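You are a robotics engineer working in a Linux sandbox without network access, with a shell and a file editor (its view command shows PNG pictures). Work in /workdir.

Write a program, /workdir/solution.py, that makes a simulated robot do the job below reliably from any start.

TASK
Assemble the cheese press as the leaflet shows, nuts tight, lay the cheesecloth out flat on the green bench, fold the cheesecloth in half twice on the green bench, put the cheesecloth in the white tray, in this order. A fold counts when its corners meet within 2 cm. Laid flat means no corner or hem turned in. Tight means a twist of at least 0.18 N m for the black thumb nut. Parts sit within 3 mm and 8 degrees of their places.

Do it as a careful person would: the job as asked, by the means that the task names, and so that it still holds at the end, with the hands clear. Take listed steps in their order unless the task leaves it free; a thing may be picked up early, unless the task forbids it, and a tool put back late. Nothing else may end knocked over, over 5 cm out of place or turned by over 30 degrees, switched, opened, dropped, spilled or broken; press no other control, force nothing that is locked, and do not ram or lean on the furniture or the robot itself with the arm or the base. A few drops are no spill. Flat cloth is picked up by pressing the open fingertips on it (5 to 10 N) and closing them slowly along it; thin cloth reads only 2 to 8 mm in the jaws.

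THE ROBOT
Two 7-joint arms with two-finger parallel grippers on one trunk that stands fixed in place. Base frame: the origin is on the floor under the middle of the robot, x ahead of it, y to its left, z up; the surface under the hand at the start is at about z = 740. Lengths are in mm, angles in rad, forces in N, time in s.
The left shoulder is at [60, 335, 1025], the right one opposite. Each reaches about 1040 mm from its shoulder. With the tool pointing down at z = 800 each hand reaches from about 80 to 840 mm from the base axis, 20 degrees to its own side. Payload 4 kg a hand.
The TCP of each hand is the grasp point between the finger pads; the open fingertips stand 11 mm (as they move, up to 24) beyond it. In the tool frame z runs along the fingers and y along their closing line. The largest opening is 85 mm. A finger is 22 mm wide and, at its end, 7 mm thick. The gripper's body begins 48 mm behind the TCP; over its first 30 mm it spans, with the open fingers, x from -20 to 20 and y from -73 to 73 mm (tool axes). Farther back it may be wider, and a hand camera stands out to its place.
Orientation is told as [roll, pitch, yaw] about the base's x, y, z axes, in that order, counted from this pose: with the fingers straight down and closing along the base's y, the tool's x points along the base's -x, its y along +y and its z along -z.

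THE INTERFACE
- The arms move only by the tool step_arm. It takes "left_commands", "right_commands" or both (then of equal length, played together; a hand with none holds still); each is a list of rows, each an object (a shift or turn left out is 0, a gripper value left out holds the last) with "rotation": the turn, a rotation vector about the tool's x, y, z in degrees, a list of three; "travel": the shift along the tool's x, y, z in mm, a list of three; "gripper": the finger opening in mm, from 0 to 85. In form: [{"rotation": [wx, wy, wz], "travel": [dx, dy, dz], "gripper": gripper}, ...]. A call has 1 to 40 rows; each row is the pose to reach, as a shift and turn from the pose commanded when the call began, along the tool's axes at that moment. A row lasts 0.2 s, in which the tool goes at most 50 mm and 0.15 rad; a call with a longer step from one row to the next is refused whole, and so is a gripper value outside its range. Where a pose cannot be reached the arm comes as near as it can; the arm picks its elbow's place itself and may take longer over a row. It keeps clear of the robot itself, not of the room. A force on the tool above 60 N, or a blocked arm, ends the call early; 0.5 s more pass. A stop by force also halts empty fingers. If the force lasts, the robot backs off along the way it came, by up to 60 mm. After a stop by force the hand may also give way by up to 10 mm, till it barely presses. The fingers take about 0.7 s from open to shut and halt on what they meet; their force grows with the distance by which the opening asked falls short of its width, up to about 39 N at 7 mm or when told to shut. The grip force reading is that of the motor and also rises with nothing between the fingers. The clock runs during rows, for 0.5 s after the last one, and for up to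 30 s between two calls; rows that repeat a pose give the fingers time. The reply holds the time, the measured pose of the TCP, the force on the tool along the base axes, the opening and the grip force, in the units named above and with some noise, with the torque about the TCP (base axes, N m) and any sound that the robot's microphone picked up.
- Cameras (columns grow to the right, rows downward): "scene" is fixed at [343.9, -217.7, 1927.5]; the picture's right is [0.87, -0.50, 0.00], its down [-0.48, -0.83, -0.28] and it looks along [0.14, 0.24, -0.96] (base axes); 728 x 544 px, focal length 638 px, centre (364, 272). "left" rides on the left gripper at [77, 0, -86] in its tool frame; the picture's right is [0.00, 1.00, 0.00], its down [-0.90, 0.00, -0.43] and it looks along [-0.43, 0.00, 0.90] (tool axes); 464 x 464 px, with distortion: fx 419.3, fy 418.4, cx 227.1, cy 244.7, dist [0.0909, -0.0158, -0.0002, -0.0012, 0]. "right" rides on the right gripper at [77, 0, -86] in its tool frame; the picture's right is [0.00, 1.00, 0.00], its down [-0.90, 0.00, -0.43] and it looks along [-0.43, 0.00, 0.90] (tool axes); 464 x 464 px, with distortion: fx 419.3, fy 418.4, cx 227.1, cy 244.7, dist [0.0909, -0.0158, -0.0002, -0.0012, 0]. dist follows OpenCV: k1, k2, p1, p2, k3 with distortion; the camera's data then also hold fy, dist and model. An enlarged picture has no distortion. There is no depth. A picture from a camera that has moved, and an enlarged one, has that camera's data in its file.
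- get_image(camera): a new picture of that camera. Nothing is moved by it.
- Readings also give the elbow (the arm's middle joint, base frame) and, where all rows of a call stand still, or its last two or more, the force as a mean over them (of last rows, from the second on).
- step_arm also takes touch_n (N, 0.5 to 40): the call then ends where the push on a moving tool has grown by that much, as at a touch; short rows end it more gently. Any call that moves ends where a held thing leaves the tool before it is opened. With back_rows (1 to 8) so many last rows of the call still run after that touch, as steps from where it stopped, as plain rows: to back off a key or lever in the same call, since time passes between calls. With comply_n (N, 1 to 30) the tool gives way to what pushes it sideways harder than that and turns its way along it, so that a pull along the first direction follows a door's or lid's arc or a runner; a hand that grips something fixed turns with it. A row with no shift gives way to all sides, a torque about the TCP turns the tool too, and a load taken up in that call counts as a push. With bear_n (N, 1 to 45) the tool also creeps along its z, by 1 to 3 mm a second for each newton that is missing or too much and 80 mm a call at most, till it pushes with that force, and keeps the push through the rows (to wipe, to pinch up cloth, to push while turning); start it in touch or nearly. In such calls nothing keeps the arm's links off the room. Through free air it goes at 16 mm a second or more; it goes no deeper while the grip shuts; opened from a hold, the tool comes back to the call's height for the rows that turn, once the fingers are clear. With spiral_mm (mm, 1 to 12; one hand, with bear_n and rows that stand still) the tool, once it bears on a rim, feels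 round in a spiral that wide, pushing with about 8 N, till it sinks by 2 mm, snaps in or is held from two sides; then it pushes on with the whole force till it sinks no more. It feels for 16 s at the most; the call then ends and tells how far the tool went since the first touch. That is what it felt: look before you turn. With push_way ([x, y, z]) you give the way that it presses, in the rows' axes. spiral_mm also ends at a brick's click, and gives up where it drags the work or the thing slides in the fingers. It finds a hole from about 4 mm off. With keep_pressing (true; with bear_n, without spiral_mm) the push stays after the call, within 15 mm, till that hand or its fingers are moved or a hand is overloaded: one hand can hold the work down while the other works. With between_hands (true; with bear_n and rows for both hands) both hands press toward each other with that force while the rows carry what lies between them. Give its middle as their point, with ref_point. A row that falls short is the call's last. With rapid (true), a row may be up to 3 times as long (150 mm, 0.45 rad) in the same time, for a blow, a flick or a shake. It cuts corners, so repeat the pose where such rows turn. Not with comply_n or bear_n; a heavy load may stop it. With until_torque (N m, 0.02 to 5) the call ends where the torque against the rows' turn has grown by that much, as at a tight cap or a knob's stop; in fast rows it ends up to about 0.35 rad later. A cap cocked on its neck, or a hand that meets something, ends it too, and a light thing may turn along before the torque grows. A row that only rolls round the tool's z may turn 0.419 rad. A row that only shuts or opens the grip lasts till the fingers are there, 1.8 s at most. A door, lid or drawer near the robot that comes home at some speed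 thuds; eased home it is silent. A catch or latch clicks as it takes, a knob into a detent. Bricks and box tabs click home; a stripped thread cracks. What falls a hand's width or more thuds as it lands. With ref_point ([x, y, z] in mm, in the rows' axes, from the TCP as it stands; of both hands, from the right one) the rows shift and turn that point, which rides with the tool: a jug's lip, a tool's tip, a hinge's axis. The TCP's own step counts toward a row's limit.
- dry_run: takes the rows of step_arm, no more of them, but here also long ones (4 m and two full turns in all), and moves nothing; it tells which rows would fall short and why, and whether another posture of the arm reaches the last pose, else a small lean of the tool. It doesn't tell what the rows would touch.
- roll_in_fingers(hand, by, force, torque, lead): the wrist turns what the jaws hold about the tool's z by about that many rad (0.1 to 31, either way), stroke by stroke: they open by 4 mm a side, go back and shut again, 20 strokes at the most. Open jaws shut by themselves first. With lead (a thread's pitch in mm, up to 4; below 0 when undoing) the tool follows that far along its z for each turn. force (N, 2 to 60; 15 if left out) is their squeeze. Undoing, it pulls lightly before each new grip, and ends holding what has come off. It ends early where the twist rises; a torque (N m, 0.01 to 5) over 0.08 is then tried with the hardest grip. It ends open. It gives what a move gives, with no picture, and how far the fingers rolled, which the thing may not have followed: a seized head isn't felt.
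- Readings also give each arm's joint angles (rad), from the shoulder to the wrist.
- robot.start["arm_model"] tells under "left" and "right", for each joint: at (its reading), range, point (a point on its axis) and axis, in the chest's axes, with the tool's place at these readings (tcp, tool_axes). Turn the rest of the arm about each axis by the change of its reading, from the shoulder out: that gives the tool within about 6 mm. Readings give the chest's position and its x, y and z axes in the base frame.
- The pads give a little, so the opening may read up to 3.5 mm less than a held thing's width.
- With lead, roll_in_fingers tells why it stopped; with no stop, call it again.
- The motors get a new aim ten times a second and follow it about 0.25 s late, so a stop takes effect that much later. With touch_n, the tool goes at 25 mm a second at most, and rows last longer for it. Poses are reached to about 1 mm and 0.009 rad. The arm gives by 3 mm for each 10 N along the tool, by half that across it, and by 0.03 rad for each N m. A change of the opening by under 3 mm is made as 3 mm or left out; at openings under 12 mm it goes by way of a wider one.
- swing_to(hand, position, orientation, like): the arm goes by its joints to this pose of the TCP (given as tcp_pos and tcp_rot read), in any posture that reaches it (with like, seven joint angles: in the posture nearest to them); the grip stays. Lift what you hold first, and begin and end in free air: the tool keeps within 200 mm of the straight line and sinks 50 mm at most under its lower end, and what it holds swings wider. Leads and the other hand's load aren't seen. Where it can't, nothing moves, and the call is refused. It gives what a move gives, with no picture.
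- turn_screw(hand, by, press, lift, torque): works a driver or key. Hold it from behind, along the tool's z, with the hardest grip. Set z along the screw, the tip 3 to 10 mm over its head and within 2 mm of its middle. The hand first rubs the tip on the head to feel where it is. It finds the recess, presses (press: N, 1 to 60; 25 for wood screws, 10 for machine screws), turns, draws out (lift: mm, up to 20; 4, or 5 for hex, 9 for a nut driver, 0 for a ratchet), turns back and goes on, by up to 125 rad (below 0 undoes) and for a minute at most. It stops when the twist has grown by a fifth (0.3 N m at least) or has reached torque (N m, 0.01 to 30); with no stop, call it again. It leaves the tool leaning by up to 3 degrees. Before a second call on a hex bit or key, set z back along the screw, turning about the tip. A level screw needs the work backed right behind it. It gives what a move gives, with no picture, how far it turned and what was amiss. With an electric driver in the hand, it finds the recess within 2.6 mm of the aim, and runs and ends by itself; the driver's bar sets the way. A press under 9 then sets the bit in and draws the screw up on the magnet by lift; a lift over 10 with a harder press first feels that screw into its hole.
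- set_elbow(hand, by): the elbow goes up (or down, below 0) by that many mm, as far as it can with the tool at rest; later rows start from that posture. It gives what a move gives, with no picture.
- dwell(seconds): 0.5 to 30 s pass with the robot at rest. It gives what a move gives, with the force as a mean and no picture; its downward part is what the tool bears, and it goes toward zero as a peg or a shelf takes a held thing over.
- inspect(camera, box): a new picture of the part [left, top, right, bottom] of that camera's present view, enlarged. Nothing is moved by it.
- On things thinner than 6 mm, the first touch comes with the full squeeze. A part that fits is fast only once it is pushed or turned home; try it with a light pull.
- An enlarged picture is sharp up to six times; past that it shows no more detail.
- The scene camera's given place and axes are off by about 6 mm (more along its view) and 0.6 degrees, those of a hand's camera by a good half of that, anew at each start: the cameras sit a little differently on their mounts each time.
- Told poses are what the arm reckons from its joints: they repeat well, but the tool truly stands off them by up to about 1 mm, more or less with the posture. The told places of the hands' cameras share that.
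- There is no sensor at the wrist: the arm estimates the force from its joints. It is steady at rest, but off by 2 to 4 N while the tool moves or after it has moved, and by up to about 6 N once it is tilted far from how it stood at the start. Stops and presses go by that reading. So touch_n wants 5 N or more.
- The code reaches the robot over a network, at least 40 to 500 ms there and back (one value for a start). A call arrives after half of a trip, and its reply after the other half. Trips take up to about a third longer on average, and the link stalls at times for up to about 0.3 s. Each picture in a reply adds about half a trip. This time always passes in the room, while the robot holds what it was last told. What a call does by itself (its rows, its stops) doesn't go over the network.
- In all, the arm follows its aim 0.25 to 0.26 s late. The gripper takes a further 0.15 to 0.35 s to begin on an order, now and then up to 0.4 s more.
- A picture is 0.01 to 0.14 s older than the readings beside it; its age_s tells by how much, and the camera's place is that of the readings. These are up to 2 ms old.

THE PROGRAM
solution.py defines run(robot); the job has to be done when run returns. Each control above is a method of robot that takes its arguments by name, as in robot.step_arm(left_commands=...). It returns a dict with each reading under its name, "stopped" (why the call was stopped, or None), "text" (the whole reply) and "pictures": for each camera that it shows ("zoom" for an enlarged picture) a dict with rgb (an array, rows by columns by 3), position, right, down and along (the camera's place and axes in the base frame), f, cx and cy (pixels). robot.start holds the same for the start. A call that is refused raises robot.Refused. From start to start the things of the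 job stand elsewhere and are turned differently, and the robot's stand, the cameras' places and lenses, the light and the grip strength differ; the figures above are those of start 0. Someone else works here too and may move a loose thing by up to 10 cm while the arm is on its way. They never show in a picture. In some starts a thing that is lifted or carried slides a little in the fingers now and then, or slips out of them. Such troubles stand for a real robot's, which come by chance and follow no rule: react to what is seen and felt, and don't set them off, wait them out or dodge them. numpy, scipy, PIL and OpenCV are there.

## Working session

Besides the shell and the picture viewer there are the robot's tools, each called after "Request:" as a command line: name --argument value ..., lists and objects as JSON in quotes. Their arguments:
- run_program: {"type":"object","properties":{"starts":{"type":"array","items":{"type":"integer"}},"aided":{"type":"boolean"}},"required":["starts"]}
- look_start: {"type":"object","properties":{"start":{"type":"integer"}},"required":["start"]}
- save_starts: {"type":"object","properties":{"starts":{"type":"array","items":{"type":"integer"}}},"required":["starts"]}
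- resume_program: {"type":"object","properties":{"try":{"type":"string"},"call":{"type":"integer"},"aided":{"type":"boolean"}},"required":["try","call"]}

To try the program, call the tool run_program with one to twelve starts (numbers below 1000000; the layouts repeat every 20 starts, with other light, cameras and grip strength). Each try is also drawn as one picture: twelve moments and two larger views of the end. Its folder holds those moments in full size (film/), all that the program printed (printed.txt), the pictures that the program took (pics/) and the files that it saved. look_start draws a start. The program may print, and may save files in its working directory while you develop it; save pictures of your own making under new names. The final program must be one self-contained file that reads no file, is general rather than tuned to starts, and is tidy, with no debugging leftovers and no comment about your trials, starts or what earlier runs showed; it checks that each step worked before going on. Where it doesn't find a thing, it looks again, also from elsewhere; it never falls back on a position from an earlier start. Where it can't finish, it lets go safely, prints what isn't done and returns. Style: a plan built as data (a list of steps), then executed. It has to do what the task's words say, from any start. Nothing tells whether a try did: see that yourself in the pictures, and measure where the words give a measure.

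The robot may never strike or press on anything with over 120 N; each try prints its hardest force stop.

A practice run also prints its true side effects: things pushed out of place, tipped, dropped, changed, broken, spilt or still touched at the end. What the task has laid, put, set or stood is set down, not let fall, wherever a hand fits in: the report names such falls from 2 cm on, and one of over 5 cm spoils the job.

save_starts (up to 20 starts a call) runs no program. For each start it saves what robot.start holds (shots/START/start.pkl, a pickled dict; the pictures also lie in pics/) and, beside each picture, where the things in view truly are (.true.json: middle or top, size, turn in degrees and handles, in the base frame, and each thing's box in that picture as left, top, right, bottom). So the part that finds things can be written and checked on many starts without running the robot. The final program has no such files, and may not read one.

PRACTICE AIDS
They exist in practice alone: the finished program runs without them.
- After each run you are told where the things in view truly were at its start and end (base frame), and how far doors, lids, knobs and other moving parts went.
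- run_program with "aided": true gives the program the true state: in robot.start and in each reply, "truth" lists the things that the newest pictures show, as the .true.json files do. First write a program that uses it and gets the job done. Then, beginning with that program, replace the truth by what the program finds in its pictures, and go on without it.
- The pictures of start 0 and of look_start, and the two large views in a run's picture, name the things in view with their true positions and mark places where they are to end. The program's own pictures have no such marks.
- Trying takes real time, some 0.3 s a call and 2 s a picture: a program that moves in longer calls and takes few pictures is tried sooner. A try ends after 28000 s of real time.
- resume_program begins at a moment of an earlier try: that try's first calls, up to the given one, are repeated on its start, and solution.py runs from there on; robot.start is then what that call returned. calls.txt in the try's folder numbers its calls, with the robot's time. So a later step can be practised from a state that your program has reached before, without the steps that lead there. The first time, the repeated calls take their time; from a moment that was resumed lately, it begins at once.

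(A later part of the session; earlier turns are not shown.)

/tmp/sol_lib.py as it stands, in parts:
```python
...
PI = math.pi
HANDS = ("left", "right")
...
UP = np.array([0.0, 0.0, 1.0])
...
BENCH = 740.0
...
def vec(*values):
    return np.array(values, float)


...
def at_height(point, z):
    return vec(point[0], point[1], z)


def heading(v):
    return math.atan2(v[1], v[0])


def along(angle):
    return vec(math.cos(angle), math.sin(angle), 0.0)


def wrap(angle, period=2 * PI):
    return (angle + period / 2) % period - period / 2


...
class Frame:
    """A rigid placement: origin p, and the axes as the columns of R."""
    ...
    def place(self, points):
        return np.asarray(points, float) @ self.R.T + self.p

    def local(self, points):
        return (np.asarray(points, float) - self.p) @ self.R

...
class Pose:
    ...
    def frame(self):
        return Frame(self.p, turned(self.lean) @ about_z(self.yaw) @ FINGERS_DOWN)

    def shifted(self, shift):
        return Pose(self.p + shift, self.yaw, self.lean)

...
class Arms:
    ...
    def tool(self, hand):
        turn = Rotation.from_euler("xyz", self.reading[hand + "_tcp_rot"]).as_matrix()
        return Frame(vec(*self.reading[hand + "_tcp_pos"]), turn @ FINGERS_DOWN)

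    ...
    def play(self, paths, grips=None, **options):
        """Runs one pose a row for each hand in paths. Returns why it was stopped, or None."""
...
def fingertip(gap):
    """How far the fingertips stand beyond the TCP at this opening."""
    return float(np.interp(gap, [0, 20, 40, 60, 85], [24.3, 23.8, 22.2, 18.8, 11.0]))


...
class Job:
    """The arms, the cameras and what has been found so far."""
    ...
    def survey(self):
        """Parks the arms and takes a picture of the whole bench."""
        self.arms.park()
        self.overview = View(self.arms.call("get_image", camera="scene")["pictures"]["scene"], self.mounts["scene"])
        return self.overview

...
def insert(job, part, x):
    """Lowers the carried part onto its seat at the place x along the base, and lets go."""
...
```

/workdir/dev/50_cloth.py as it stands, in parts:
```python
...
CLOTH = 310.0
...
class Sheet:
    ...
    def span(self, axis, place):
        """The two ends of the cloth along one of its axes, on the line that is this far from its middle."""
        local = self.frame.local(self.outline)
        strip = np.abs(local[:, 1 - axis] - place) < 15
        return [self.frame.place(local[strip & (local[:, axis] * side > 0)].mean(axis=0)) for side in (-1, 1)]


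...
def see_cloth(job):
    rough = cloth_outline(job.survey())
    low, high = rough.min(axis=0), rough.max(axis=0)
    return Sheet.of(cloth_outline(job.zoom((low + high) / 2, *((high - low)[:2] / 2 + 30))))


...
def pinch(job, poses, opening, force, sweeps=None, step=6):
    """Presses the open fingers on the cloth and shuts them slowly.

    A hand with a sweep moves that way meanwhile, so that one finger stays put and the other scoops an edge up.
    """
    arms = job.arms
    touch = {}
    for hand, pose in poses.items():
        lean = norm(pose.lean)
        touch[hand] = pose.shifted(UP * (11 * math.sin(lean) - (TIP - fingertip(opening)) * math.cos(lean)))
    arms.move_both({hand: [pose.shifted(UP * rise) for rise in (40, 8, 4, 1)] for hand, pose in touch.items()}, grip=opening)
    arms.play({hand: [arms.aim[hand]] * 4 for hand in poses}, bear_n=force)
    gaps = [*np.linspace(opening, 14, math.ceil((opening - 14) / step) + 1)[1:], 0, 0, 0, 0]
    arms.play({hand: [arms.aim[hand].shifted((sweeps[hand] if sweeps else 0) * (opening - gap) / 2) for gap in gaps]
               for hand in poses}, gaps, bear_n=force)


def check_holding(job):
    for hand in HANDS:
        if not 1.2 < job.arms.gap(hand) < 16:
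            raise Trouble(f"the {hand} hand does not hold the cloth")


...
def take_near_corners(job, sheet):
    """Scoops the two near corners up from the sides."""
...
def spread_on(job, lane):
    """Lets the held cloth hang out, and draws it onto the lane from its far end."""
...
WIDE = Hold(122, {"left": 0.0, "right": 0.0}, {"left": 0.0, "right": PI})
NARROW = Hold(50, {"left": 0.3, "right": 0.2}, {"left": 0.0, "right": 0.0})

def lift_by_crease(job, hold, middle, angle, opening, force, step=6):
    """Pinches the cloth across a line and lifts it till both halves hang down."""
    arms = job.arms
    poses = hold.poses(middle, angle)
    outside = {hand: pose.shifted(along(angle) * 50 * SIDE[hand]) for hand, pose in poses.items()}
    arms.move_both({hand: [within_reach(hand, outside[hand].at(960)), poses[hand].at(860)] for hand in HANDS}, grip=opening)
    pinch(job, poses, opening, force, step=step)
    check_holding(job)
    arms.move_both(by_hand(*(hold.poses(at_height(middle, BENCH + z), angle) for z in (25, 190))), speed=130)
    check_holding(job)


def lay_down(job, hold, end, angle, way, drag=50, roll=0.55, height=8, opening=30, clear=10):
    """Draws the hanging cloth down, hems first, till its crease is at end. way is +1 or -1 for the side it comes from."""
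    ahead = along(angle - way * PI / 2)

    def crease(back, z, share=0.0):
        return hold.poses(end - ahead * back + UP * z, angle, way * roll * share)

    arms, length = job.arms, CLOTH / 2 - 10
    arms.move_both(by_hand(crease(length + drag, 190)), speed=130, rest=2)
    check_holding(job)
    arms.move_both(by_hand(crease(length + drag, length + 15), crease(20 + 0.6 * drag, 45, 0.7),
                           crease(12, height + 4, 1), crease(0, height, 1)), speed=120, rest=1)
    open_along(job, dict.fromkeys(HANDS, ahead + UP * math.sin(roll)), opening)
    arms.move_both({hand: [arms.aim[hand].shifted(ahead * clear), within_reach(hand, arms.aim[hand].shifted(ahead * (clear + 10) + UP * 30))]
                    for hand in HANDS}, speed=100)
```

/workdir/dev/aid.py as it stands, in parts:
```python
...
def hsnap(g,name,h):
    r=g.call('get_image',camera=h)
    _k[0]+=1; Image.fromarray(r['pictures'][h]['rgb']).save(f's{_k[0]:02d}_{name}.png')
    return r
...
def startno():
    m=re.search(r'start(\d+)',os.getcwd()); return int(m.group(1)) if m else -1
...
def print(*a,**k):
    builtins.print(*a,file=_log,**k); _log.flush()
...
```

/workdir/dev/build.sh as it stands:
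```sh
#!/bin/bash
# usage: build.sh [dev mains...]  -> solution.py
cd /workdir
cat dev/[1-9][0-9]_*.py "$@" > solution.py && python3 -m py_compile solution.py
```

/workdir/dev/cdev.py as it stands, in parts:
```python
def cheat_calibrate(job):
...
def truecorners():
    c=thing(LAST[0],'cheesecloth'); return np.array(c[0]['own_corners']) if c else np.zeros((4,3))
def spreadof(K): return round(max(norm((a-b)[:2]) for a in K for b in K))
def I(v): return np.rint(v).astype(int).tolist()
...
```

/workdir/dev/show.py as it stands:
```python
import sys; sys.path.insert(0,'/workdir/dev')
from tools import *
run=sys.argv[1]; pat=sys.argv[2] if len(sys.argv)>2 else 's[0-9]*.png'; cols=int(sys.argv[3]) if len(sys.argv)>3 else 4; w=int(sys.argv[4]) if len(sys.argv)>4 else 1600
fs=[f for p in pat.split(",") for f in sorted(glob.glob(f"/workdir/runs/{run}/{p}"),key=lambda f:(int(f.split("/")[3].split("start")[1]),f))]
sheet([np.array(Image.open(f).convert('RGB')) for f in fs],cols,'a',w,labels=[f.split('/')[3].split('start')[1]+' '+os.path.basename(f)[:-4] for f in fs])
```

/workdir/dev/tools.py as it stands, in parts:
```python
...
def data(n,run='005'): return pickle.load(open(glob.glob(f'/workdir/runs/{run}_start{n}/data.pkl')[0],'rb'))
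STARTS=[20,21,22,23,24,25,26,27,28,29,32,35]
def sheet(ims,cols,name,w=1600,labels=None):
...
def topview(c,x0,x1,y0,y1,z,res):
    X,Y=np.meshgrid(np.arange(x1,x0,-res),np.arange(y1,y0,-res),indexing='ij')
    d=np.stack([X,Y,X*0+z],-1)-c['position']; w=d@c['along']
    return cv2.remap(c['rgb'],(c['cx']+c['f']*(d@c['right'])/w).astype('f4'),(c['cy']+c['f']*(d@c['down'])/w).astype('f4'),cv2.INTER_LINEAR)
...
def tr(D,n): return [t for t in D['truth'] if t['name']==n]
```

View /workdir/v/a.png

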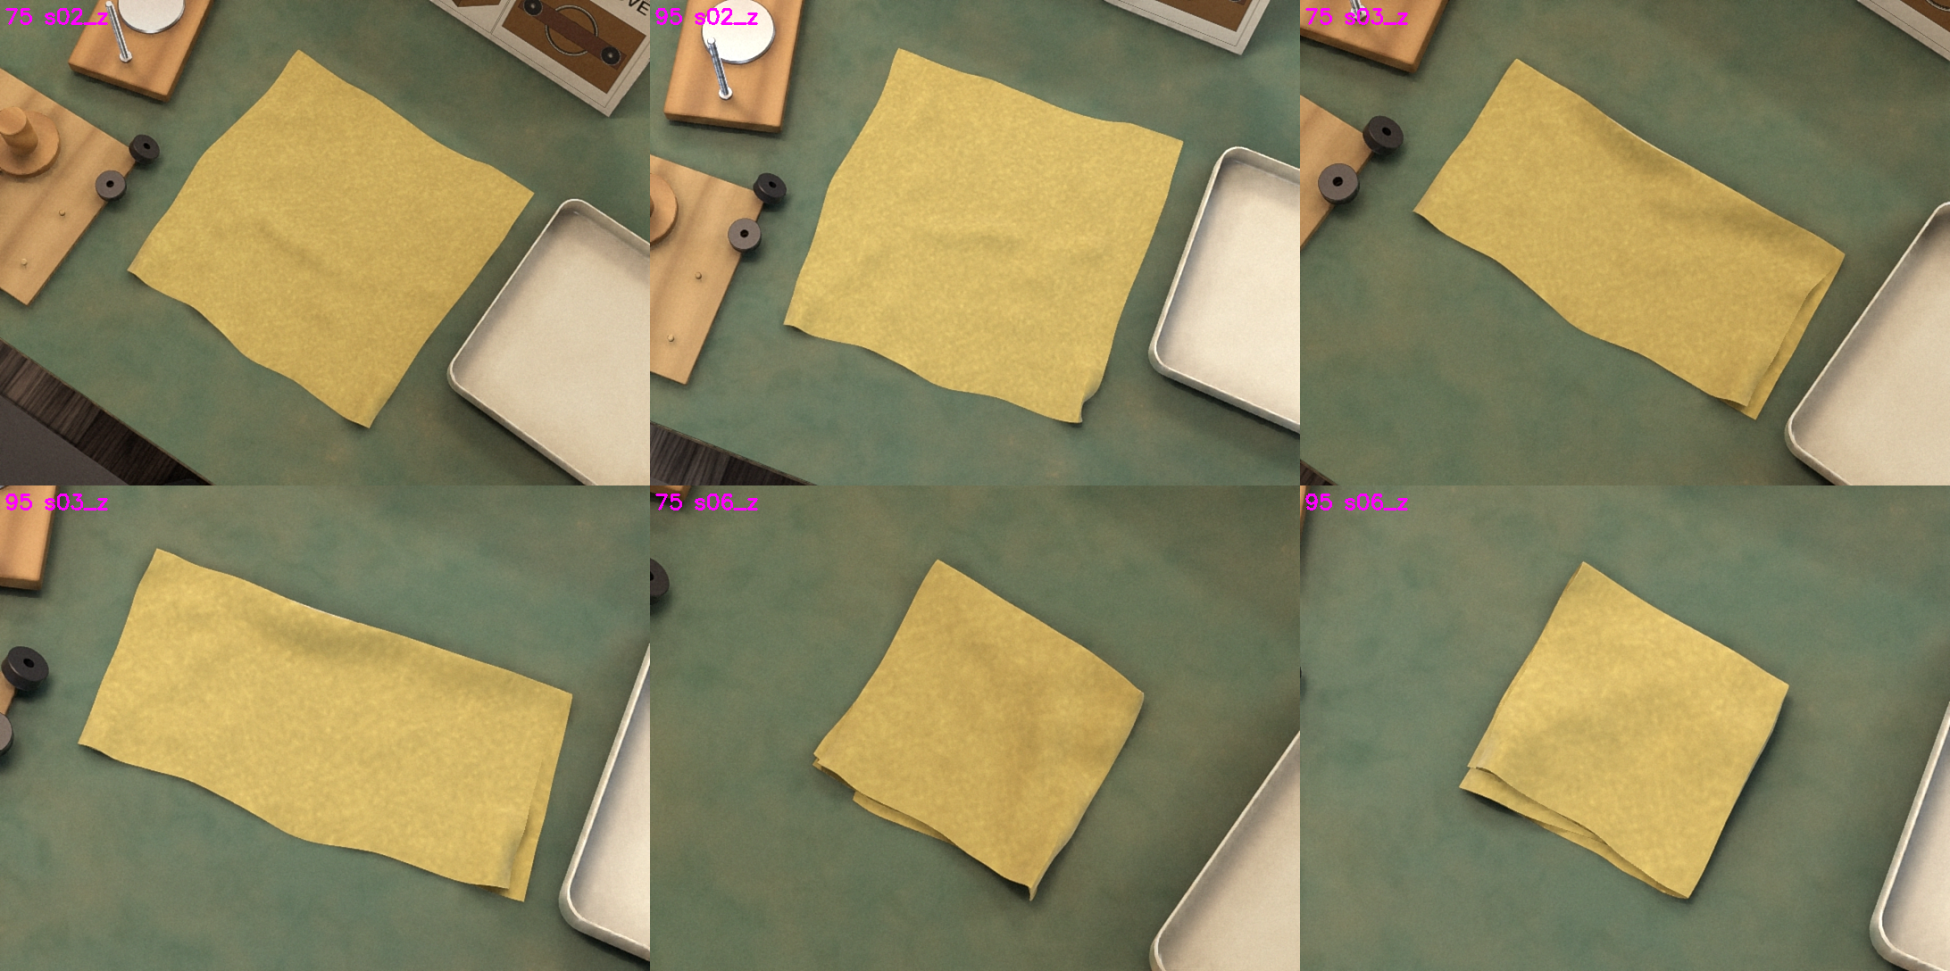

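```bash
cd /workdir; ls runs | sed 's/_start.*//' | uniq -c | tr '\n' ' '; for i in 2 3 4 5 6 7 8 9 10; do echo "--- c$i"; grep -n "def run" -A12 dev/main_c$i.py | cut -c1-170 | grep -i "variant\|v=\|\[v\]\|#" ; done; for r in 006 007 008 009 010 011 012 013 014 015 016 017; do d=$(ls -d runs/${r}_* | head -1); echo $r $(ls $d | grep '^s[0-9]' | sed 's/.png//; s/.jpg//' | head -14| tr '\n' ' '); done
```

```text
      1 002       1 003       2 004      12 005       1 006       7 007       7 008       7 009       1 010       7 011       7 012       7 013       7 014       7 015       7 016       2 017       1 018       4 019       1 020       1 021       1 022       7 023       7 024       7 025       7 026 --- c2
13-    g=Arms(robot); n=startno(); print(os.getcwd()); v=(n//20-1)%7
14-    mode,opening,out,lean,rel=[('d',30,4,0,12),('d',30,4,.8,12),('s',30,4,0,12),('s',30,4,.9,12),('d',30,-6,.8,12),('d',30,-6,0,25),('d',20,0,0,12)][v]
15-    print('variant',mode,opening,out,lean,rel)
18-        # d: inward from the held edge, s: inward from the side edge
--- c3
11-    g=Arms(robot); n=startno(); v=(n//20-1)%7
12-    opening,out,hem,rel0,rel,over=[(38,5,4,2,8,0),(38,5,4,20,20,0),(38,5,9,2,8,15),(38,5,9,35,30,10),(44,7,4,-1,8,10),(38,-2,4,10,15,5),(32,5,0,10,15,5)][v]
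13-    print('variant',opening,out,hem,rel0,rel,over)
--- c4
24-    g=Arms(robot); n=startno(); v=(n//20-1)%7
25-    opening,out,hem=38,[-2,-2,-4,-4,0,0,-2][v],4
26-    op2,hem2,rel2,rev,carry=[(38,4,15,0,'mid'),(38,4,25,0,'corner'),(30,4,15,0,'mid'),(46,4,20,0,'corner'),(38,4,4,1,'mid'),(38,9,20,0,'corner'),(38,0,20,0,'mid')][v]
27-    print('variant',out,op2,hem2,rel2,rev,carry)
--- c5
--- c6
27-    g=Arms(robot); n=startno(); v=(n//20-1)%7
30-    print('variant',rel1,ex1,rel2,ex2,hem2,carry)
--- c7
27-    g=Arms(robot); n=startno(); v=(n//20-1)%7
30-    print('variant',how,apex,rel,short,pitch)
--- c8
27-    g=Arms(robot); n=startno(); v=(n//20-1)%7
--- c9
2-    g=Arms(robot); n=startno(); v=(n//20-1)%7
3-    s1,s2,s3=[('no','no','no'),('x','x','no'),('io','io','io'),('xo','xo','no'),('x','io','no'),('io','x','io'),('xio','xio','no')][v]
4-    print('variant',s1,s2,s3)
--- c10
2-    g=Arms(robot); n=startno(); v=(n//20-1)%7
3-    o1,o2,op,rel,dr=[(22,25,38,8,50),(25,30,38,8,50),(28,20,38,8,50),(31,35,38,8,50),(34,28,38,8,50),(37,32,38,8,50),(30,38,44,8,50)][v]
4-    print('variant',o1,o2,op,rel,dr)
006 s01_pl s02_pr s03_ul s04_ur s05_up s06_w220 s07_w240 s08_hang s09_laid s10_end
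007 s01_pinch s02_hang s03_laid s04_flat s05_pinch s06_over s07_over s08_open s09_fold1
008 s01_pinch s02_hang s03_laid s04_flat s05_pinch s06_over s07_over s08_open s09_fold1
009 s01_flat s02_fold1 s03_p2 s04_o2 s05_fold2 s06_missed s07_missed2 s08_p3 s09_tray
010 s01_th0.55 s02_th0.45 s03_th0.35 s04_th0.25 s05_th0.15
011 s01_flat s02_fold1 s03_missed s04_missed2 s05_missed s06_missed2 s07_missed s08_missed2 s09_o2 s10_fold2 s11_missed s12_missed2 s13_missed s14_missed2
012 s01_flat s02_apex s03_over s04_fold1 s05_p2 s06_p2 s07_apex s08_over s09_fold2
013 s01_yaw0.6L s02_yaw0.6R s03_z s04_yaw-0.6L s05_yaw-0.6R s06_z s07_yaw1.2L s08_yaw1.2R s09_z s10_yaw-1.2L s11_yaw-1.2R s12_z
014 s01_flat s02_apex s03_late s04_late s05_late s06_fold1 s07_p2 s08_p2 s09_apex s10_late s11_late s12_late s13_fold2 s14_p3
015 s01_flat s02_p1 s03_hang s04_fold1 s05_p2 s06_p2 s07_hang s08_fold2 s09_p3 s10_p3 s11_hang s12_tray
016 s01_flat s02_p1 s03_hang s04_fold1 s05_p2 s06_p2 s07_hang s08_fold2 s09_p3 s10_p3 s11_hang s12_tray
017 s01_held s02_over s03_hoop s04_held s05_over s06_follower s07_held s08_over s09_bar s10_held s11_over s12_nut s13_nut s14_nut
```

```bash
cd /workdir; for r in 008 009 011 012 014 015 016; do for d in $(ls -d runs/${r}_* | sort -V); do f=$d/log.txt; [ -f $f ] || f=$d/printed.txt; echo "$(basename $d) $(grep -h -i "variant\|^miss\|^spread" $f | cut -c1-70 | tr '\n' ';' | sed 's/  */ /g')"; done; done; sed -n 26,85p dev/main_c6.py
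```

```text
008_start35 variant 38 5 4 2 8 0;miss [259. 105.] [ -4. -39.];
008_start55 variant 38 5 4 20 20 0;miss [271. 116.] [-31. -27.];
008_start75 variant 38 5 9 2 8 15;miss [227. 5.] [101. 31.];
008_start95 variant 38 5 9 35 30 10;miss [247. 12.] [216. 25.];
008_start115 variant 44 7 4 -1 8 10;miss [-5. 13.] [ 6. -34.];
008_start135 variant 38 -2 4 10 15 5;miss [ 4. 11.] [ 12. -11.];
008_start155 variant 32 5 0 10 15 5;miss [-20. 20.] [14. 25.];
009_start35 variant -2 38 4 15 0 mid;miss [-2. 11.] [ -5. -11.];spread 146.82302271782856;spread 253.04940229133123;
009_start55 variant -2 38 4 25 0 corner;miss [-5. 18.] [ 5. -12.];spread 159.02201105507376;spread 285.79713084634;
009_start75 variant -4 30 4 15 0 mid;miss [-6. 16.] [-2. -6.];spread 129.20139318134306;spread 180.89776118017602;
009_start95 variant -4 46 4 20 0 corner;miss [-7. 20.] [-2. -8.];spread 107.91200118615167;spread 250.0719896349849;
009_start115 variant 0 38 4 4 1 mid;miss [ 3. 18.] [ -8. -11.];spread 171.14321488157222;spread 78.54934754662193;
009_start135 variant 0 38 9 20 0 corner;miss [ 4. 23.] [ 3. -11.];spread 166.83225107874077;spread 160.15305179733542;
009_start155 variant -2 38 0 20 0 mid;miss [ 1. 17.] [ 1. -9.];spread 136.35981812836215;spread 113.84199576606166;
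011_start35 variant 15 0 15 0 4 two;miss [14. 22.] [ 0. -7.];spread 41.97618372363071;spread 219.65882636488797;
011_start55 variant 30 0 25 0 4 corner;miss [-5. 17.] [ 8. -15.];spread 150.20652449211386;spread 189.67603960437387;
011_start75 variant 8 15 10 15 8 two;miss [-10. 26.] [ -8. -15.];spread 188.403821617291;spread 251.62273347215668;
011_start95 variant 20 15 15 15 8 corner;miss [ 3. 14.] [-5. -6.];spread 304.6850833237492;spread 151.85519418182574;
011_start115 variant 4 0 6 0 4 two;miss [-6. 14.] [ -9. -20.];spread 170.3936618539551;spread 253.39297543538967;
011_start135 variant 4 25 6 20 8 corner;miss [ 2. 36.] [ 71. -24.];spread 123.3288287465668;spread 196.1249601657066;
011_start155 variant 45 0 35 0 8 two;miss [-1. 9.] [-11. -7.];spread 47.92702786528704;spread 195.757503049053;
012_start35 variant tri 130 15 5 0;miss [-31. 24.] [ -5. -18.];spread 59.682493245507096;
012_start55 variant tri 130 30 12 0;miss [-16. 15.] [-20. -18.];spread 54.20332093147061;
012_start75 variant tri 130 45 20 0;miss [54. 26.] [ 54. -18.];spread 145.04137340772803;
012_start95 variant tri 80 25 0 0;miss [-26. 21.] [ -7. -14.];spread 72.24956747275377;
012_start115 variant drape 140 11 0 0;miss [10. 15.] [-28. -16.];spread 243.79704674175198;
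012_start135 variant drape 110 20 0 0;miss [11. 17.] [ 0. -15.];spread 38.18376618407357;
012_start155 variant tri 120 20 5 0.45;miss [-35. 33.] [-20. -7.];spread 85.9127464349732;
014_start35 variant no no no;miss [37. 8.] [ -3. -26.];spread 160.5615146914104;spread 210.61813787041228;
014_start55 variant x x no;miss [31. 21.] [ 23. -27.];spread 99.15644204992432;spread 185.72291188757515;
014_start75 variant io io io;miss [19. 35.] [30. -8.];spread 66.48308055437865;spread 58.309518948453004;
014_start95 variant xo xo no;miss [29. 32.] [ 29. -19.];spread 86.2670273047588;spread 146.57762448614045;
014_start115 variant x io no;miss [29. 26.] [ 30. -24.];spread 122.38055401083949;spread 93.00537618869137;
014_start135 variant io x io;miss [ 6. 28.] [ 4. -22.];spread 141.59802258506295;spread 141.01418368376991;
014_start155 variant xio xio no;miss [32. 27.] [ 33. -15.];spread 189.21416437465774;spread 165.38742394752995;
015_start35 variant 0 0 38 8 50;miss [-44. 14.] [-66. 16.];spread 237.0232056149777;spread 188.8279640307547;
015_start55 variant 8 8 38 8 50;miss [-58. 4.] [-77. 8.];spread 187.52333188166213;spread 205.9732992404598;
015_start75 variant 15 15 38 8 50;miss [-31. 1.] [-31. 5.];spread 212.61467494037188;spread 223.22186272854188;
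015_start95 variant 8 8 44 14 80;miss [-65. 5.] [-56. 9.];spread 143.17821063276352;spread 161.64467204334326;
015_start115 variant 8 15 38 14 30;miss [-77. 3.] [-78. 9.];spread 155.4155719353759;spread 162.0863967148385;
015_start135 variant 15 8 44 8 80;miss [-27. 5.] [-34. 9.];spread 200.38463014912097;spread 224.5373020235168;
015_start155 variant 4 4 32 8 50;miss [-46. 15.] [-75. 18.];spread 245.5442933566162;spread 253.50345165302977;
016_start35 variant 22 25 38 8 50;miss [-29. 4.] [-28. 9.];spread 163.783393541592;spread 196.7587355112855;
016_start55 variant 25 30 38 8 50;miss [-30. 1.] [-37. 8.];spread 140.42791745233566;spread 207.78113485107352;
016_start75 variant 28 20 38 8 50;miss [-29. 2.] [-23. 6.];spread 208.85641000457707;spread 194.03092537015846;
016_start95 variant 31 35 38 8 50;miss [-7. 9.] [-16. 9.];spread 37.94733192202055;spread 65.92419889539804;
016_start115 variant 34 28 38 8 50;miss [4. 1.] [5. 6.];spread 53.75872022286245;spread 44.28317965096906;
016_start135 variant 37 32 38 8 50;miss [7. 0.] [5. 9.];spread 64.88451279003334;spread 131.20975573485381;
016_start155 variant 30 38 44 8 50;miss [-17. 0.] [ 9. 15.];spread 101.01980003939822;spread 130.74020039758238;
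def run(robot):
    g=Arms(robot); n=startno(); v=(n//20-1)%7
    opening,out,hem=38,-2,4
    rel1,ex1,rel2,ex2,hem2,carry=[(15,0,15,0,4,'two'),(30,0,25,0,4,'corner'),(8,15,10,15,8,'two'),(20,15,15,15,8,'corner'),(4,0,6,0,4,'two'),(4,25,6,20,8,'corner'),(45,0,35,0,8,'two')][v]
    print('variant',rel1,ex1,rel2,ex2,hem2,carry)
    K=cloth(robot.start); mid=vec(440,35,760); tray=thing(robot.start,'white tray')[0]
    def spot(h,corner,d,s,want=PI,hem=hem,lean=np.zeros(3),out=out):
        yaw=nearest_yaw(heading(d),want,PI); return Pose(corner+d*hem+s*(out+opening/2),yaw,lean),s
    nl,nr=K[2],K[3]
    e=unit(at_height(nl-nr,0)); f=vec(e[1],-e[0],0)
    S={'left':spot('left',nl,turned(UP*.2)@f,turned(UP*.2)@-e),'right':spot('right',nr,f,e)}
    g.move_both({h:[S[h][0].at(1000)] for h in HANDS})
    pinch(g,S,opening)
    W=310-2*(out+opening)
    def line(x,z,w=W,lean=0): return {h:Pose(vec(x,35+SIDE[h]*w/2,z),PI,vec(0,-lean,0)) for h in HANDS}
    def route(*L): return {h:[l[h] for l in L] for h in HANDS}
    g.move_both({h:[g.aim[h].at(800)] for h in HANDS},speed=100)
    g.move_both(route(line(330,900,W-10),line(480,1085),line(640,1085,W,.2)),speed=200,rest=1)
    g.move_both(route(line(640,1060,W,.2),line(380,810),line(330,777),line(280,775)),speed=150,rest=1); state(g,'laid')
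    letgo(g,{h:vec(0,SIDE[h],0) for h in HANDS})
    park(g); K=cloth(snap(g,'flat',mid,220))
    fr,fl,nl,nr=K
    e=unit(at_height(fl-fr,0)); d=vec(e[1],-e[0],0)
    S={'left':spot('left',nl,d,-e),'right':spot('right',nr,d,e)}
    g.move_both({h:[S[h][0].at(900)] for h in HANDS})
    pinch(g,S,opening)
    goal={'left':fl,'right':fr}
    g.move_both({h:arc(g.aim[h],goal[h]-e*SIDE[h]*(out+opening)+d*0,110,rel1) for h in HANDS},speed=130,rest=1); state(g,'over')
    letgo(g,{h:e*SIDE[h] for h in HANDS},extra=ex1)
    park(g); K=cloth(snap(g,'fold1',mid+d*75,190)); print('miss',(K[3]-K[0])[:2],(K[2]-K[1])[:2])
    TH=.38
    def scissor(h,corner,d,s,hem,out=-4):
        return spot(h,corner,d,s,PI+SIDE[h]*PI/2,hem,TH*np.cross(UP,e*SIDE[h]),out)
    far=K[1]+d*max(0,(K[2]-K[1])@d); near=(K[1]+d*((K[2]-K[1])@d)/2)-d*154
    S={'left':scissor('left',near,-e,d,hem2),'right':scissor('right',far,-e,-d,hem2+4)}
    g.move_both({h:[S[h][0].at(930).shifted(e*60*SIDE[h]),S[h][0].at(860)] for h in HANDS})
    pinch(g,S,opening,thick=2)
    sh=K[0]-K[1]
    g.move_both({h:arc(g.aim[h],at_height(S[h][0].p+S[h][1]*19+sh+e*(hem2+4*(h=='right')),0),110,rel2) for h in HANDS},speed=130,rest=1); state(g,'over2'); hsnap(g,'o2','right')
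    letgo(g,{h:-d*SIDE[h] for h in HANDS},extra=ex2)
    park(g); K=cloth(snap(g,'fold2',mid+d*75-e*75,130)); print('spread',max(norm((a-b)[:2]) for a in K for b in K))
    T=vec(*tray['centre']); ty=math.radians(tray['yaw'])
    a=along(nearest_yaw(ty,heading(-e),PI/2)); b=np.cross(UP,a); dy=wrap(heading(a)-heading(-e))
    C=K.mean(0); far=C+d*max((K-C)@d); near=near+sh
    if carry=='two':
        S={'left':scissor('left',near,e,d,8),'right':scissor('right',far,e,-d,8)}
        g.move_both({h:[S[h][0].at(930).shifted(e*60*SIDE[h]),S[h][0].at(860)] for h in HANDS})
        pinch(g,S,opening,thick=4)
        A=dict(g.aim); M=(A['left'].p+A['right'].p)/2
        def at(P,z,turn,more=0): 
            return {h:Pose(at_height(P+about_z(turn)@(A[h].p-M),z),A[h].yaw+turn,about_z(turn)@A[h].lean*(1+more*(h=='left'))) for h in HANDS}
        g.move_both(route(at(M+e*10,820,0),at(M+e*60,900,0),at(M+e*100,965,0),at(T-a*85,965,dy,.5),at(T-a*85,915,dy,.5),at(T-a*20,850,dy,.7),at(T+a*40,800,dy,.9),at(T+a*70,783,dy,1)),speed=130,rest=1); state(g,'tray')
        letgo(g,{h:-b*SIDE[h] for h in HANDS},50)
    else:
        P,s=spot('right',far,e,-d,PI/2,8,out=-4)
        g.move('right',P.at(900)); pinch(g,{'right':(P,s)},opening,thick=4)
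        A=g.aim['right']; G=T+a*75+b*45
        g.move('right',A.at(785),A.shifted(-e*30).at(812),Pose(at_height(G-a*30,812),A.yaw+dy),Pose(at_height(G,783),A.yaw+dy),speed=110,rest=1)
        state(g,'tray',['right']); letgo(g,{'right':b},50)
    park(g); K=cloth(snap(g,'tray',T,150)); print('spread',max(norm((a-b)[:2]) for a in K for b in K))
```

```bash
cd /workdir; python3 dev/show.py '01[24]_start*' 's*fold1*,s*fold2*' 7 1960
```

```text
(no output)
```

View /workdir/v/a.png

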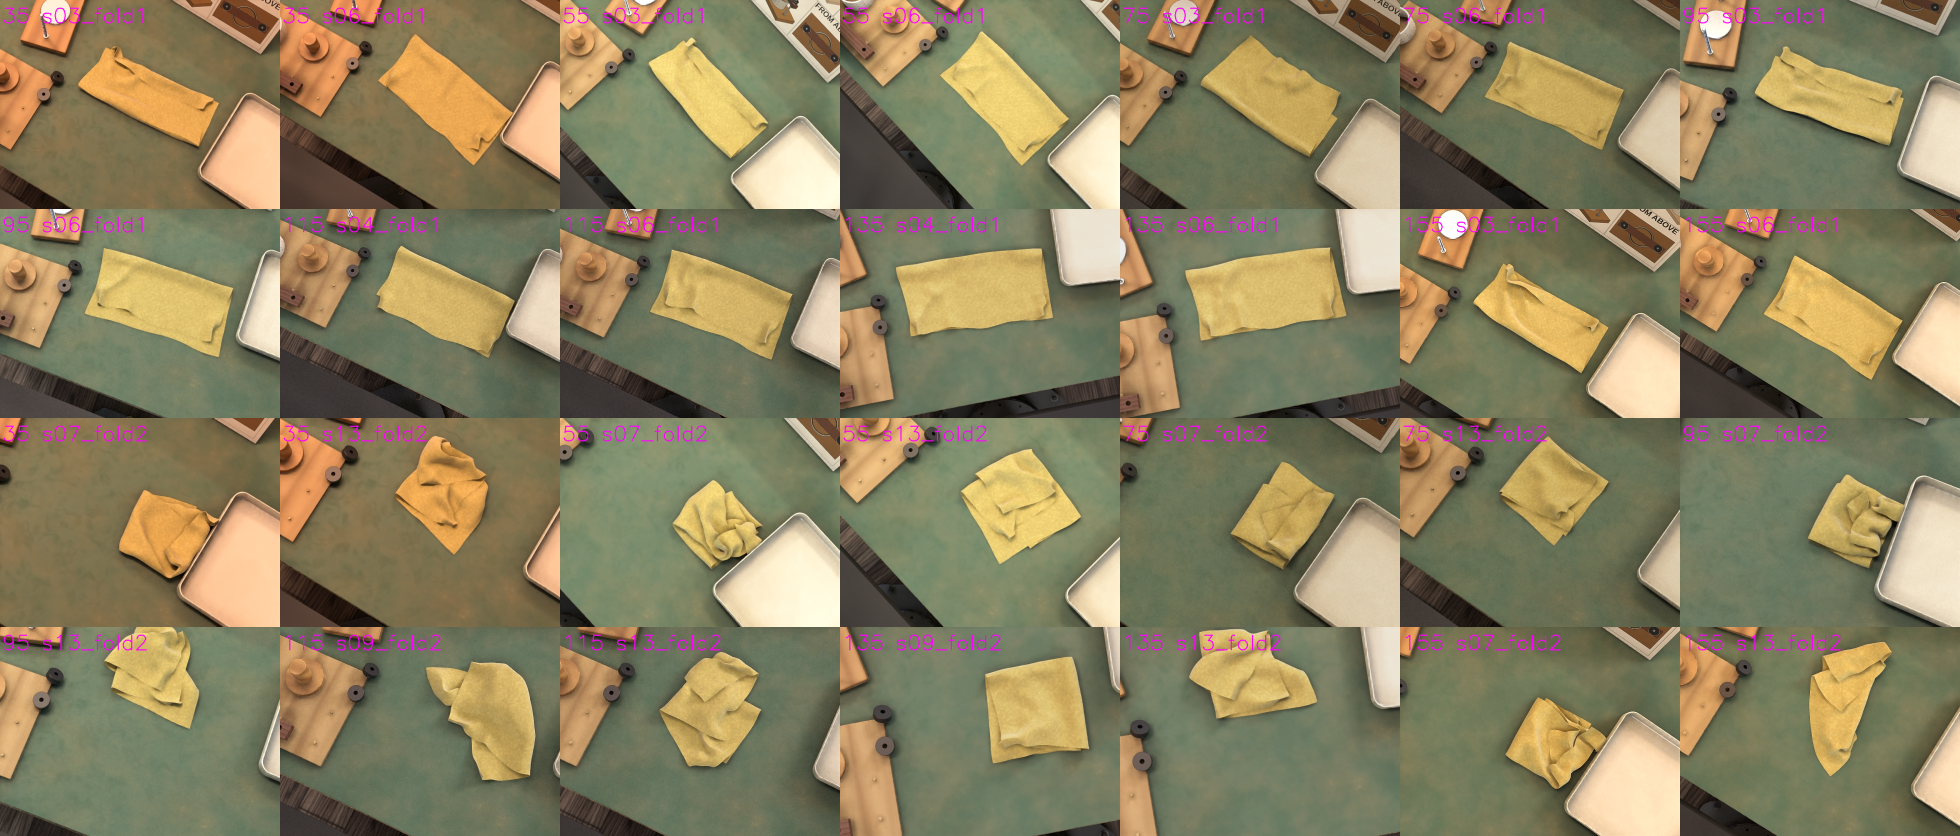

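```bash
cd /workdir; python3 - <<'E'
import sys; sys.path.insert(0,'/workdir/dev')
from tools import *
D=data(20); print(D.keys())
for k,v in D.items():
    if isinstance(v,dict) and 'rgb' in v: print(k,v['rgb'].shape)
E
cat dev/main_data.py | head -40
```

```text
dict_keys(['scene', 'truth', 'zboard', 'zbase', 'zcloth', 'base0', 'base1', 'base2', 'board', 'part0', 'part1', 'part2', 'part3', 'part4', 'cloth'])
scene (544, 728, 3)
zboard (544, 728, 3)
zbase (544, 728, 3)
zcloth (544, 728, 3)
base0 (464, 464, 3)
base1 (464, 464, 3)
base2 (464, 464, 3)
board (464, 464, 3)
part0 (464, 464, 3)
part1 (464, 464, 3)
part2 (464, 464, 3)
part3 (464, 464, 3)
part4 (464, 464, 3)
cloth (464, 464, 3)
import pickle
def proj(c,P):
    d=np.asarray(P,float)-c['position']; z=d@c['along']
    return np.stack([c['cx']+c['f']*(d@c['right'])/z,c['cy']+c['f']*(d@c['down'])/z],-1)
def run(robot):
    g=Arms(robot); D={}; log=[]
    g.move_both({'left':[Pose(vec(270,560,1100),PI+.7)],'right':[Pose(vec(270,-560,1100),PI-.7)]})
    log.append(('park',g.joints('left'),g.joints('right')))
    r=g.call('get_image',camera='scene'); sc=r['pictures']['scene']; D['scene']=sc
    def things(T):
        if isinstance(T,dict): T=T.get('scene',T)
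        if isinstance(T,dict): T=T['things']
        return T
    T=things(r['truth']); T=T+[t for t in things(robot.start['truth']) if t['name'] not in [u['name'] for u in T]]
    D['truth']=T
    th=lambda n:[t for t in T if t['name']==n]
    def zoom(name,c,half):
        P=np.array([[c[0]+a*half,c[1]+b*half,760] for a in(-1,1) for b in(-1,1)]); u=proj(sc,P)
        box=np.clip([*u.min(0),*u.max(0)],0,[728,544,728,544])
        D[name]=g.call('inspect',camera='scene',box=[int(x) for x in box])['pictures']['zoom']
    bo=(th('press parts board') or th('wooden follower'))[0]['centre']; b=th('cheese press base')[0]['centre']
    zoom('zboard',bo,170)
    zoom('zbase',b,110)
    zoom('zcloth',th('cheesecloth')[0]['centre'],190)
    def look(name,h,target,yaw,height,back=0):
        p=at_height(target,height)-along(yaw)*back
        g.move(h,Pose(p,yaw),rest=2)
        r=g.call('get_image',camera=h); pic=r['pictures'][h]; t=g.tool(h); pic['tool']=(t.p,t.R); pic['q']=g.joints(h); pic['truth']=r['truth']; D[name]=pic
        if norm(t.p-p)>2: print('short',name,p,t.p)
    for i,y in enumerate((PI*1.5,PI,PI*.5)):
        look(f'base{i}','left',b,y,960,30)
    look('board','left',bo,PI,1030,70)
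    for i,t in enumerate([th(n)[0] for n in('press bar','cheese hoop','wooden follower')]+th('black thumb nut')):
        look(f'part{i}','left',t['centre'],PI,900,20)
    g.move('left',Pose(vec(270,560,1100),PI+.7))
    look('cloth','right',th('cheesecloth')[0]['centre'],PI,1060,80)
    pickle.dump(D,open('data.pkl','wb'))
```

```bash
cd /workdir; python3 - <<'E'
import sys; sys.path.insert(0,'/workdir/dev')
from tools import *
ims=[]
for n in STARTS:
    D=data(n); c=tr(D,'cheesecloth')[0]['centre']
    ims.append(topview(D['zcloth'],c[0]-190,c[0]+190,c[1]-170,c[1]+170,745,.8))
sheet(ims,6,'a',1980,labels=STARTS)
E
```

```text
(no output)
```

View /workdir/v/a.png

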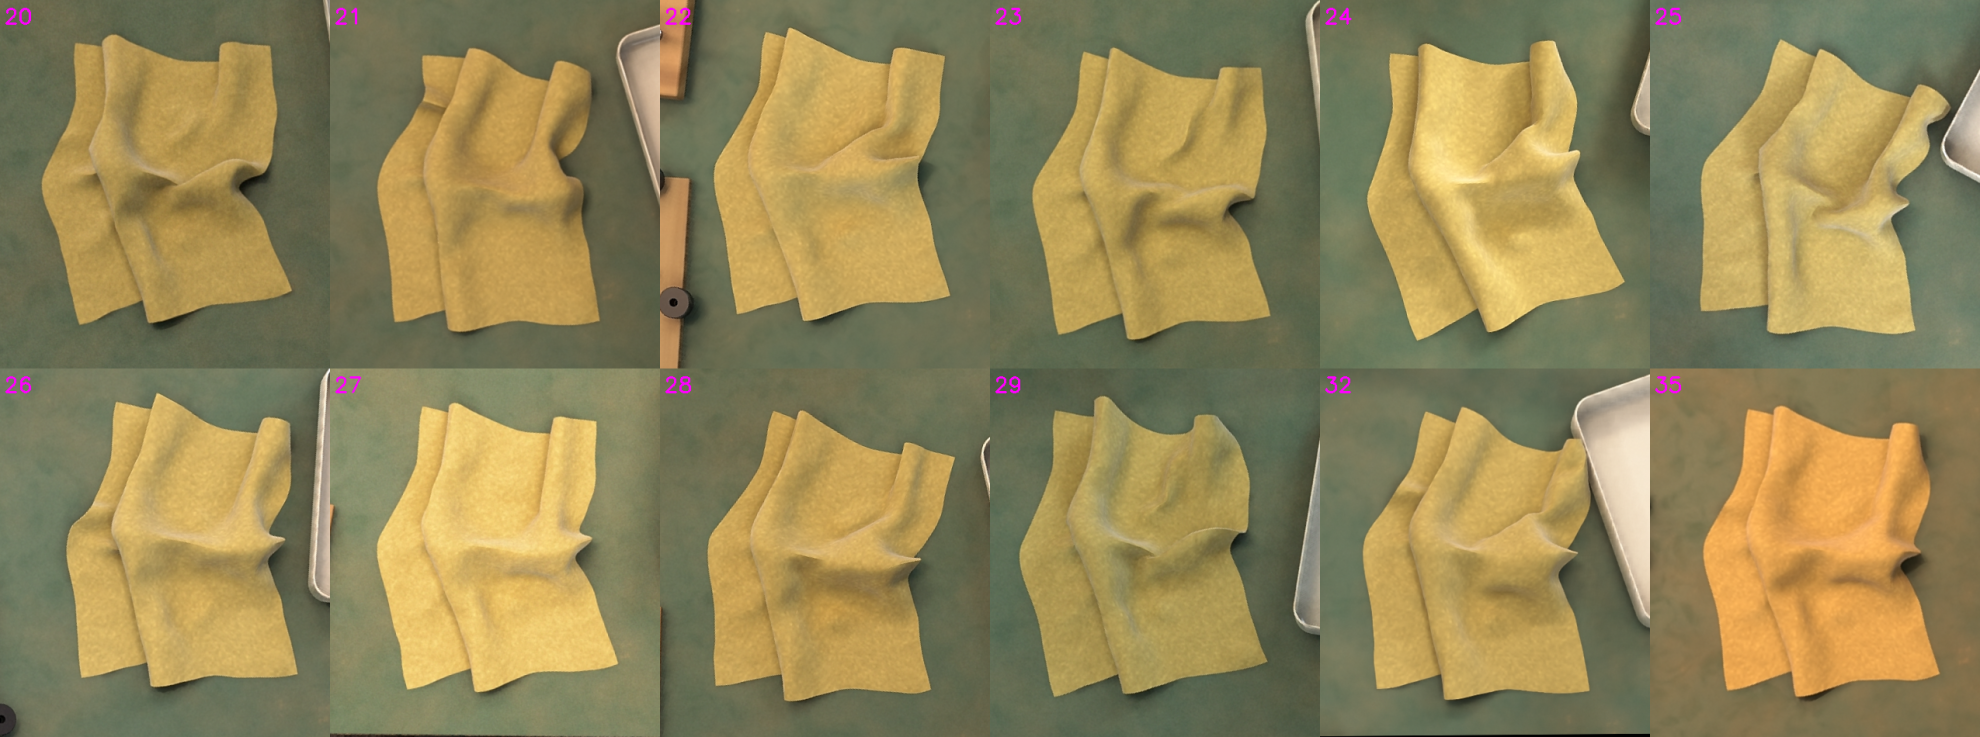

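```bash
cd /workdir; python3 - <<'E'
import re
p='dev/50_cloth.py'; s=open(p).read()
s=s.replace("""    arms.play({hand: [arms.aim[hand].shifted((sweeps[hand] if sweeps else 0) * (opening - gap) / 2) for gap in gaps]
               for hand in poses}, gaps, bear_n=force)
""","""    paths = {}
    for hand in poses:
        start, sweep = arms.aim[hand], sweeps[hand] if sweeps else 0
        paths[hand] = [start.shifted(sweep * (opening - gap) / 2 + UP * 0.7 * (fingertip(gap + step) - fingertip(opening)))
                       for gap in gaps]
    arms.play(paths, gaps, bear_n=force)
""")
s=s.replace("def lift_by_crease(job, hold, middle, angle, opening, force, step=6):","def lift_by_crease(job, hold, middle, angle, opening, force, step=6, sweep=np.zeros(3), taut=0):")
s=s.replace("""    pinch(job, poses, opening, force, step=step)
    check_holding(job)
""","""    pinch(job, poses, opening, force, dict.fromkeys(HANDS, sweep), step=step)
    check_holding(job)
    middle = middle + sweep * opening / 2
    hold.half += taut
""")
s=s.replace("def lay_down(job, hold, end, angle, way, drag=50, roll=0.55, height=8, opening=30, clear=10):","def lay_down(job, hold, end, angle, way, depth, drag=50, roll=0.55, height=8, opening=30, clear=10):")
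s=s.replace("end - ahead * back + UP * z","end - ahead * (back + depth) + UP * z").replace("job.arms, CLOTH / 2 - 10","job.arms, CLOTH / 2 + 8 - depth")
open(p,'w').write(s)
E
cat >> dev/cdev.py <<'E'
def hang(job,tag,hands=HANDS):
    for h in hands: hsnap(job.arms,tag+h,h)
    K=truecorners(); g=job.arms; m=np.mean([g.tool(h).place(UP*24) for h in HANDS],0); return K-m
E
cat > dev/main_c12.py <<'E'
def run(robot):
    job=Job(robot); g=job.arms; n=startno(); v=(n//20-1)%7
    h1,op1,t1,op2,fl=[(122,40,3,60,30),(140,40,0,60,38),(140,50,3,70,30),(140,60,0,70,38),(122,76,0,80,30),(140,76,3,80,45),(100,50,0,50,24)][v]
    print('V',h1,op1,t1,op2,fl); WIDE.half=h1
    tray=cheat_calibrate(job)
    try:
        s=see_cloth(job)
        lane=Frame(vec(490,27,BENCH))
        take_near_corners(job,s); spread_on(job,lane)
        s=see_cloth(job); K=truecorners(); print('flat',I(s.frame.local(K)[:,:2].ravel()))
        l,r=(np.mean(s.span(0,y),axis=0) for y in(122,-122)); a=heading(l-r)
        lift_by_crease(job,WIDE,at_height((l+r)/2,BENCH+2),a,op1,8,taut=t1)
        K=hang(job,'h1'); print('H1',I(K[0]-K[3]),I(K[1]-K[2]))
        lay_down(job,WIDE,lane.place(vec(75,0,0)),PI/2,1,op1/2,clear=op1/2-10)
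        s=see_cloth(job); K=truecorners(); print('F1',I(s.size),'miss',I((K[0]-K[3])[:2]),I((K[1]-K[2])[:2]))
        nr,fr=(np.mean(s.span(1,x),axis=0) for x in(-50,50)); a=PI+s.frame.yaw
        lift_by_crease(job,NARROW,at_height((nr+fr)/2,BENCH+4),a,op2,10)
        K=hang(job,'h2'); print('H2 x',I(K[:,0]),'z',I(K[:,2]))
        lay_down(job,NARROW,lane.place(vec(0,-75,0)),PI,-1,op2/2,clear=op2/2-10)
        s=see_cloth(job); K=truecorners(); D=K-K.mean(0); print('F2',I(s.size),'SPREAD',spreadof(K),'x',I(D[:,0]),'y',I(D[:,1]))
        a=PI+s.frame.yaw; op=fl+8
        lift_by_crease(job,NARROW,at_height(s.frame.place(vec(0,-s.size[1]/2+fl-op/2,0)),BENCH+6),a,op,8,sweep=s.frame.R[:,1])
        K=hang(job,'h3',['right']); print('H3 x',I(K[:,0]),'z',I(K[:,2]))
        ty=wrap(tray.yaw,PI/2)
        lay_down(job,NARROW,at_height(tray.p+along(ty+PI/2)*72,744),PI+ty,1,fl*.7,drag=20,roll=.5,opening=24,clear=3)
        s=see_cloth(job); K=truecorners(); D=K-K.mean(0); print('TRAY',I(s.size),'SPREAD',spreadof(K),'x',I(D[:,0]),'y',I(D[:,1]))
    except Trouble as t: print('TROUBLE',t); job.survey()
E
dev/build.sh dev/aid.py dev/cdev.py dev/main_c12.py
```

```text
(no output)
```

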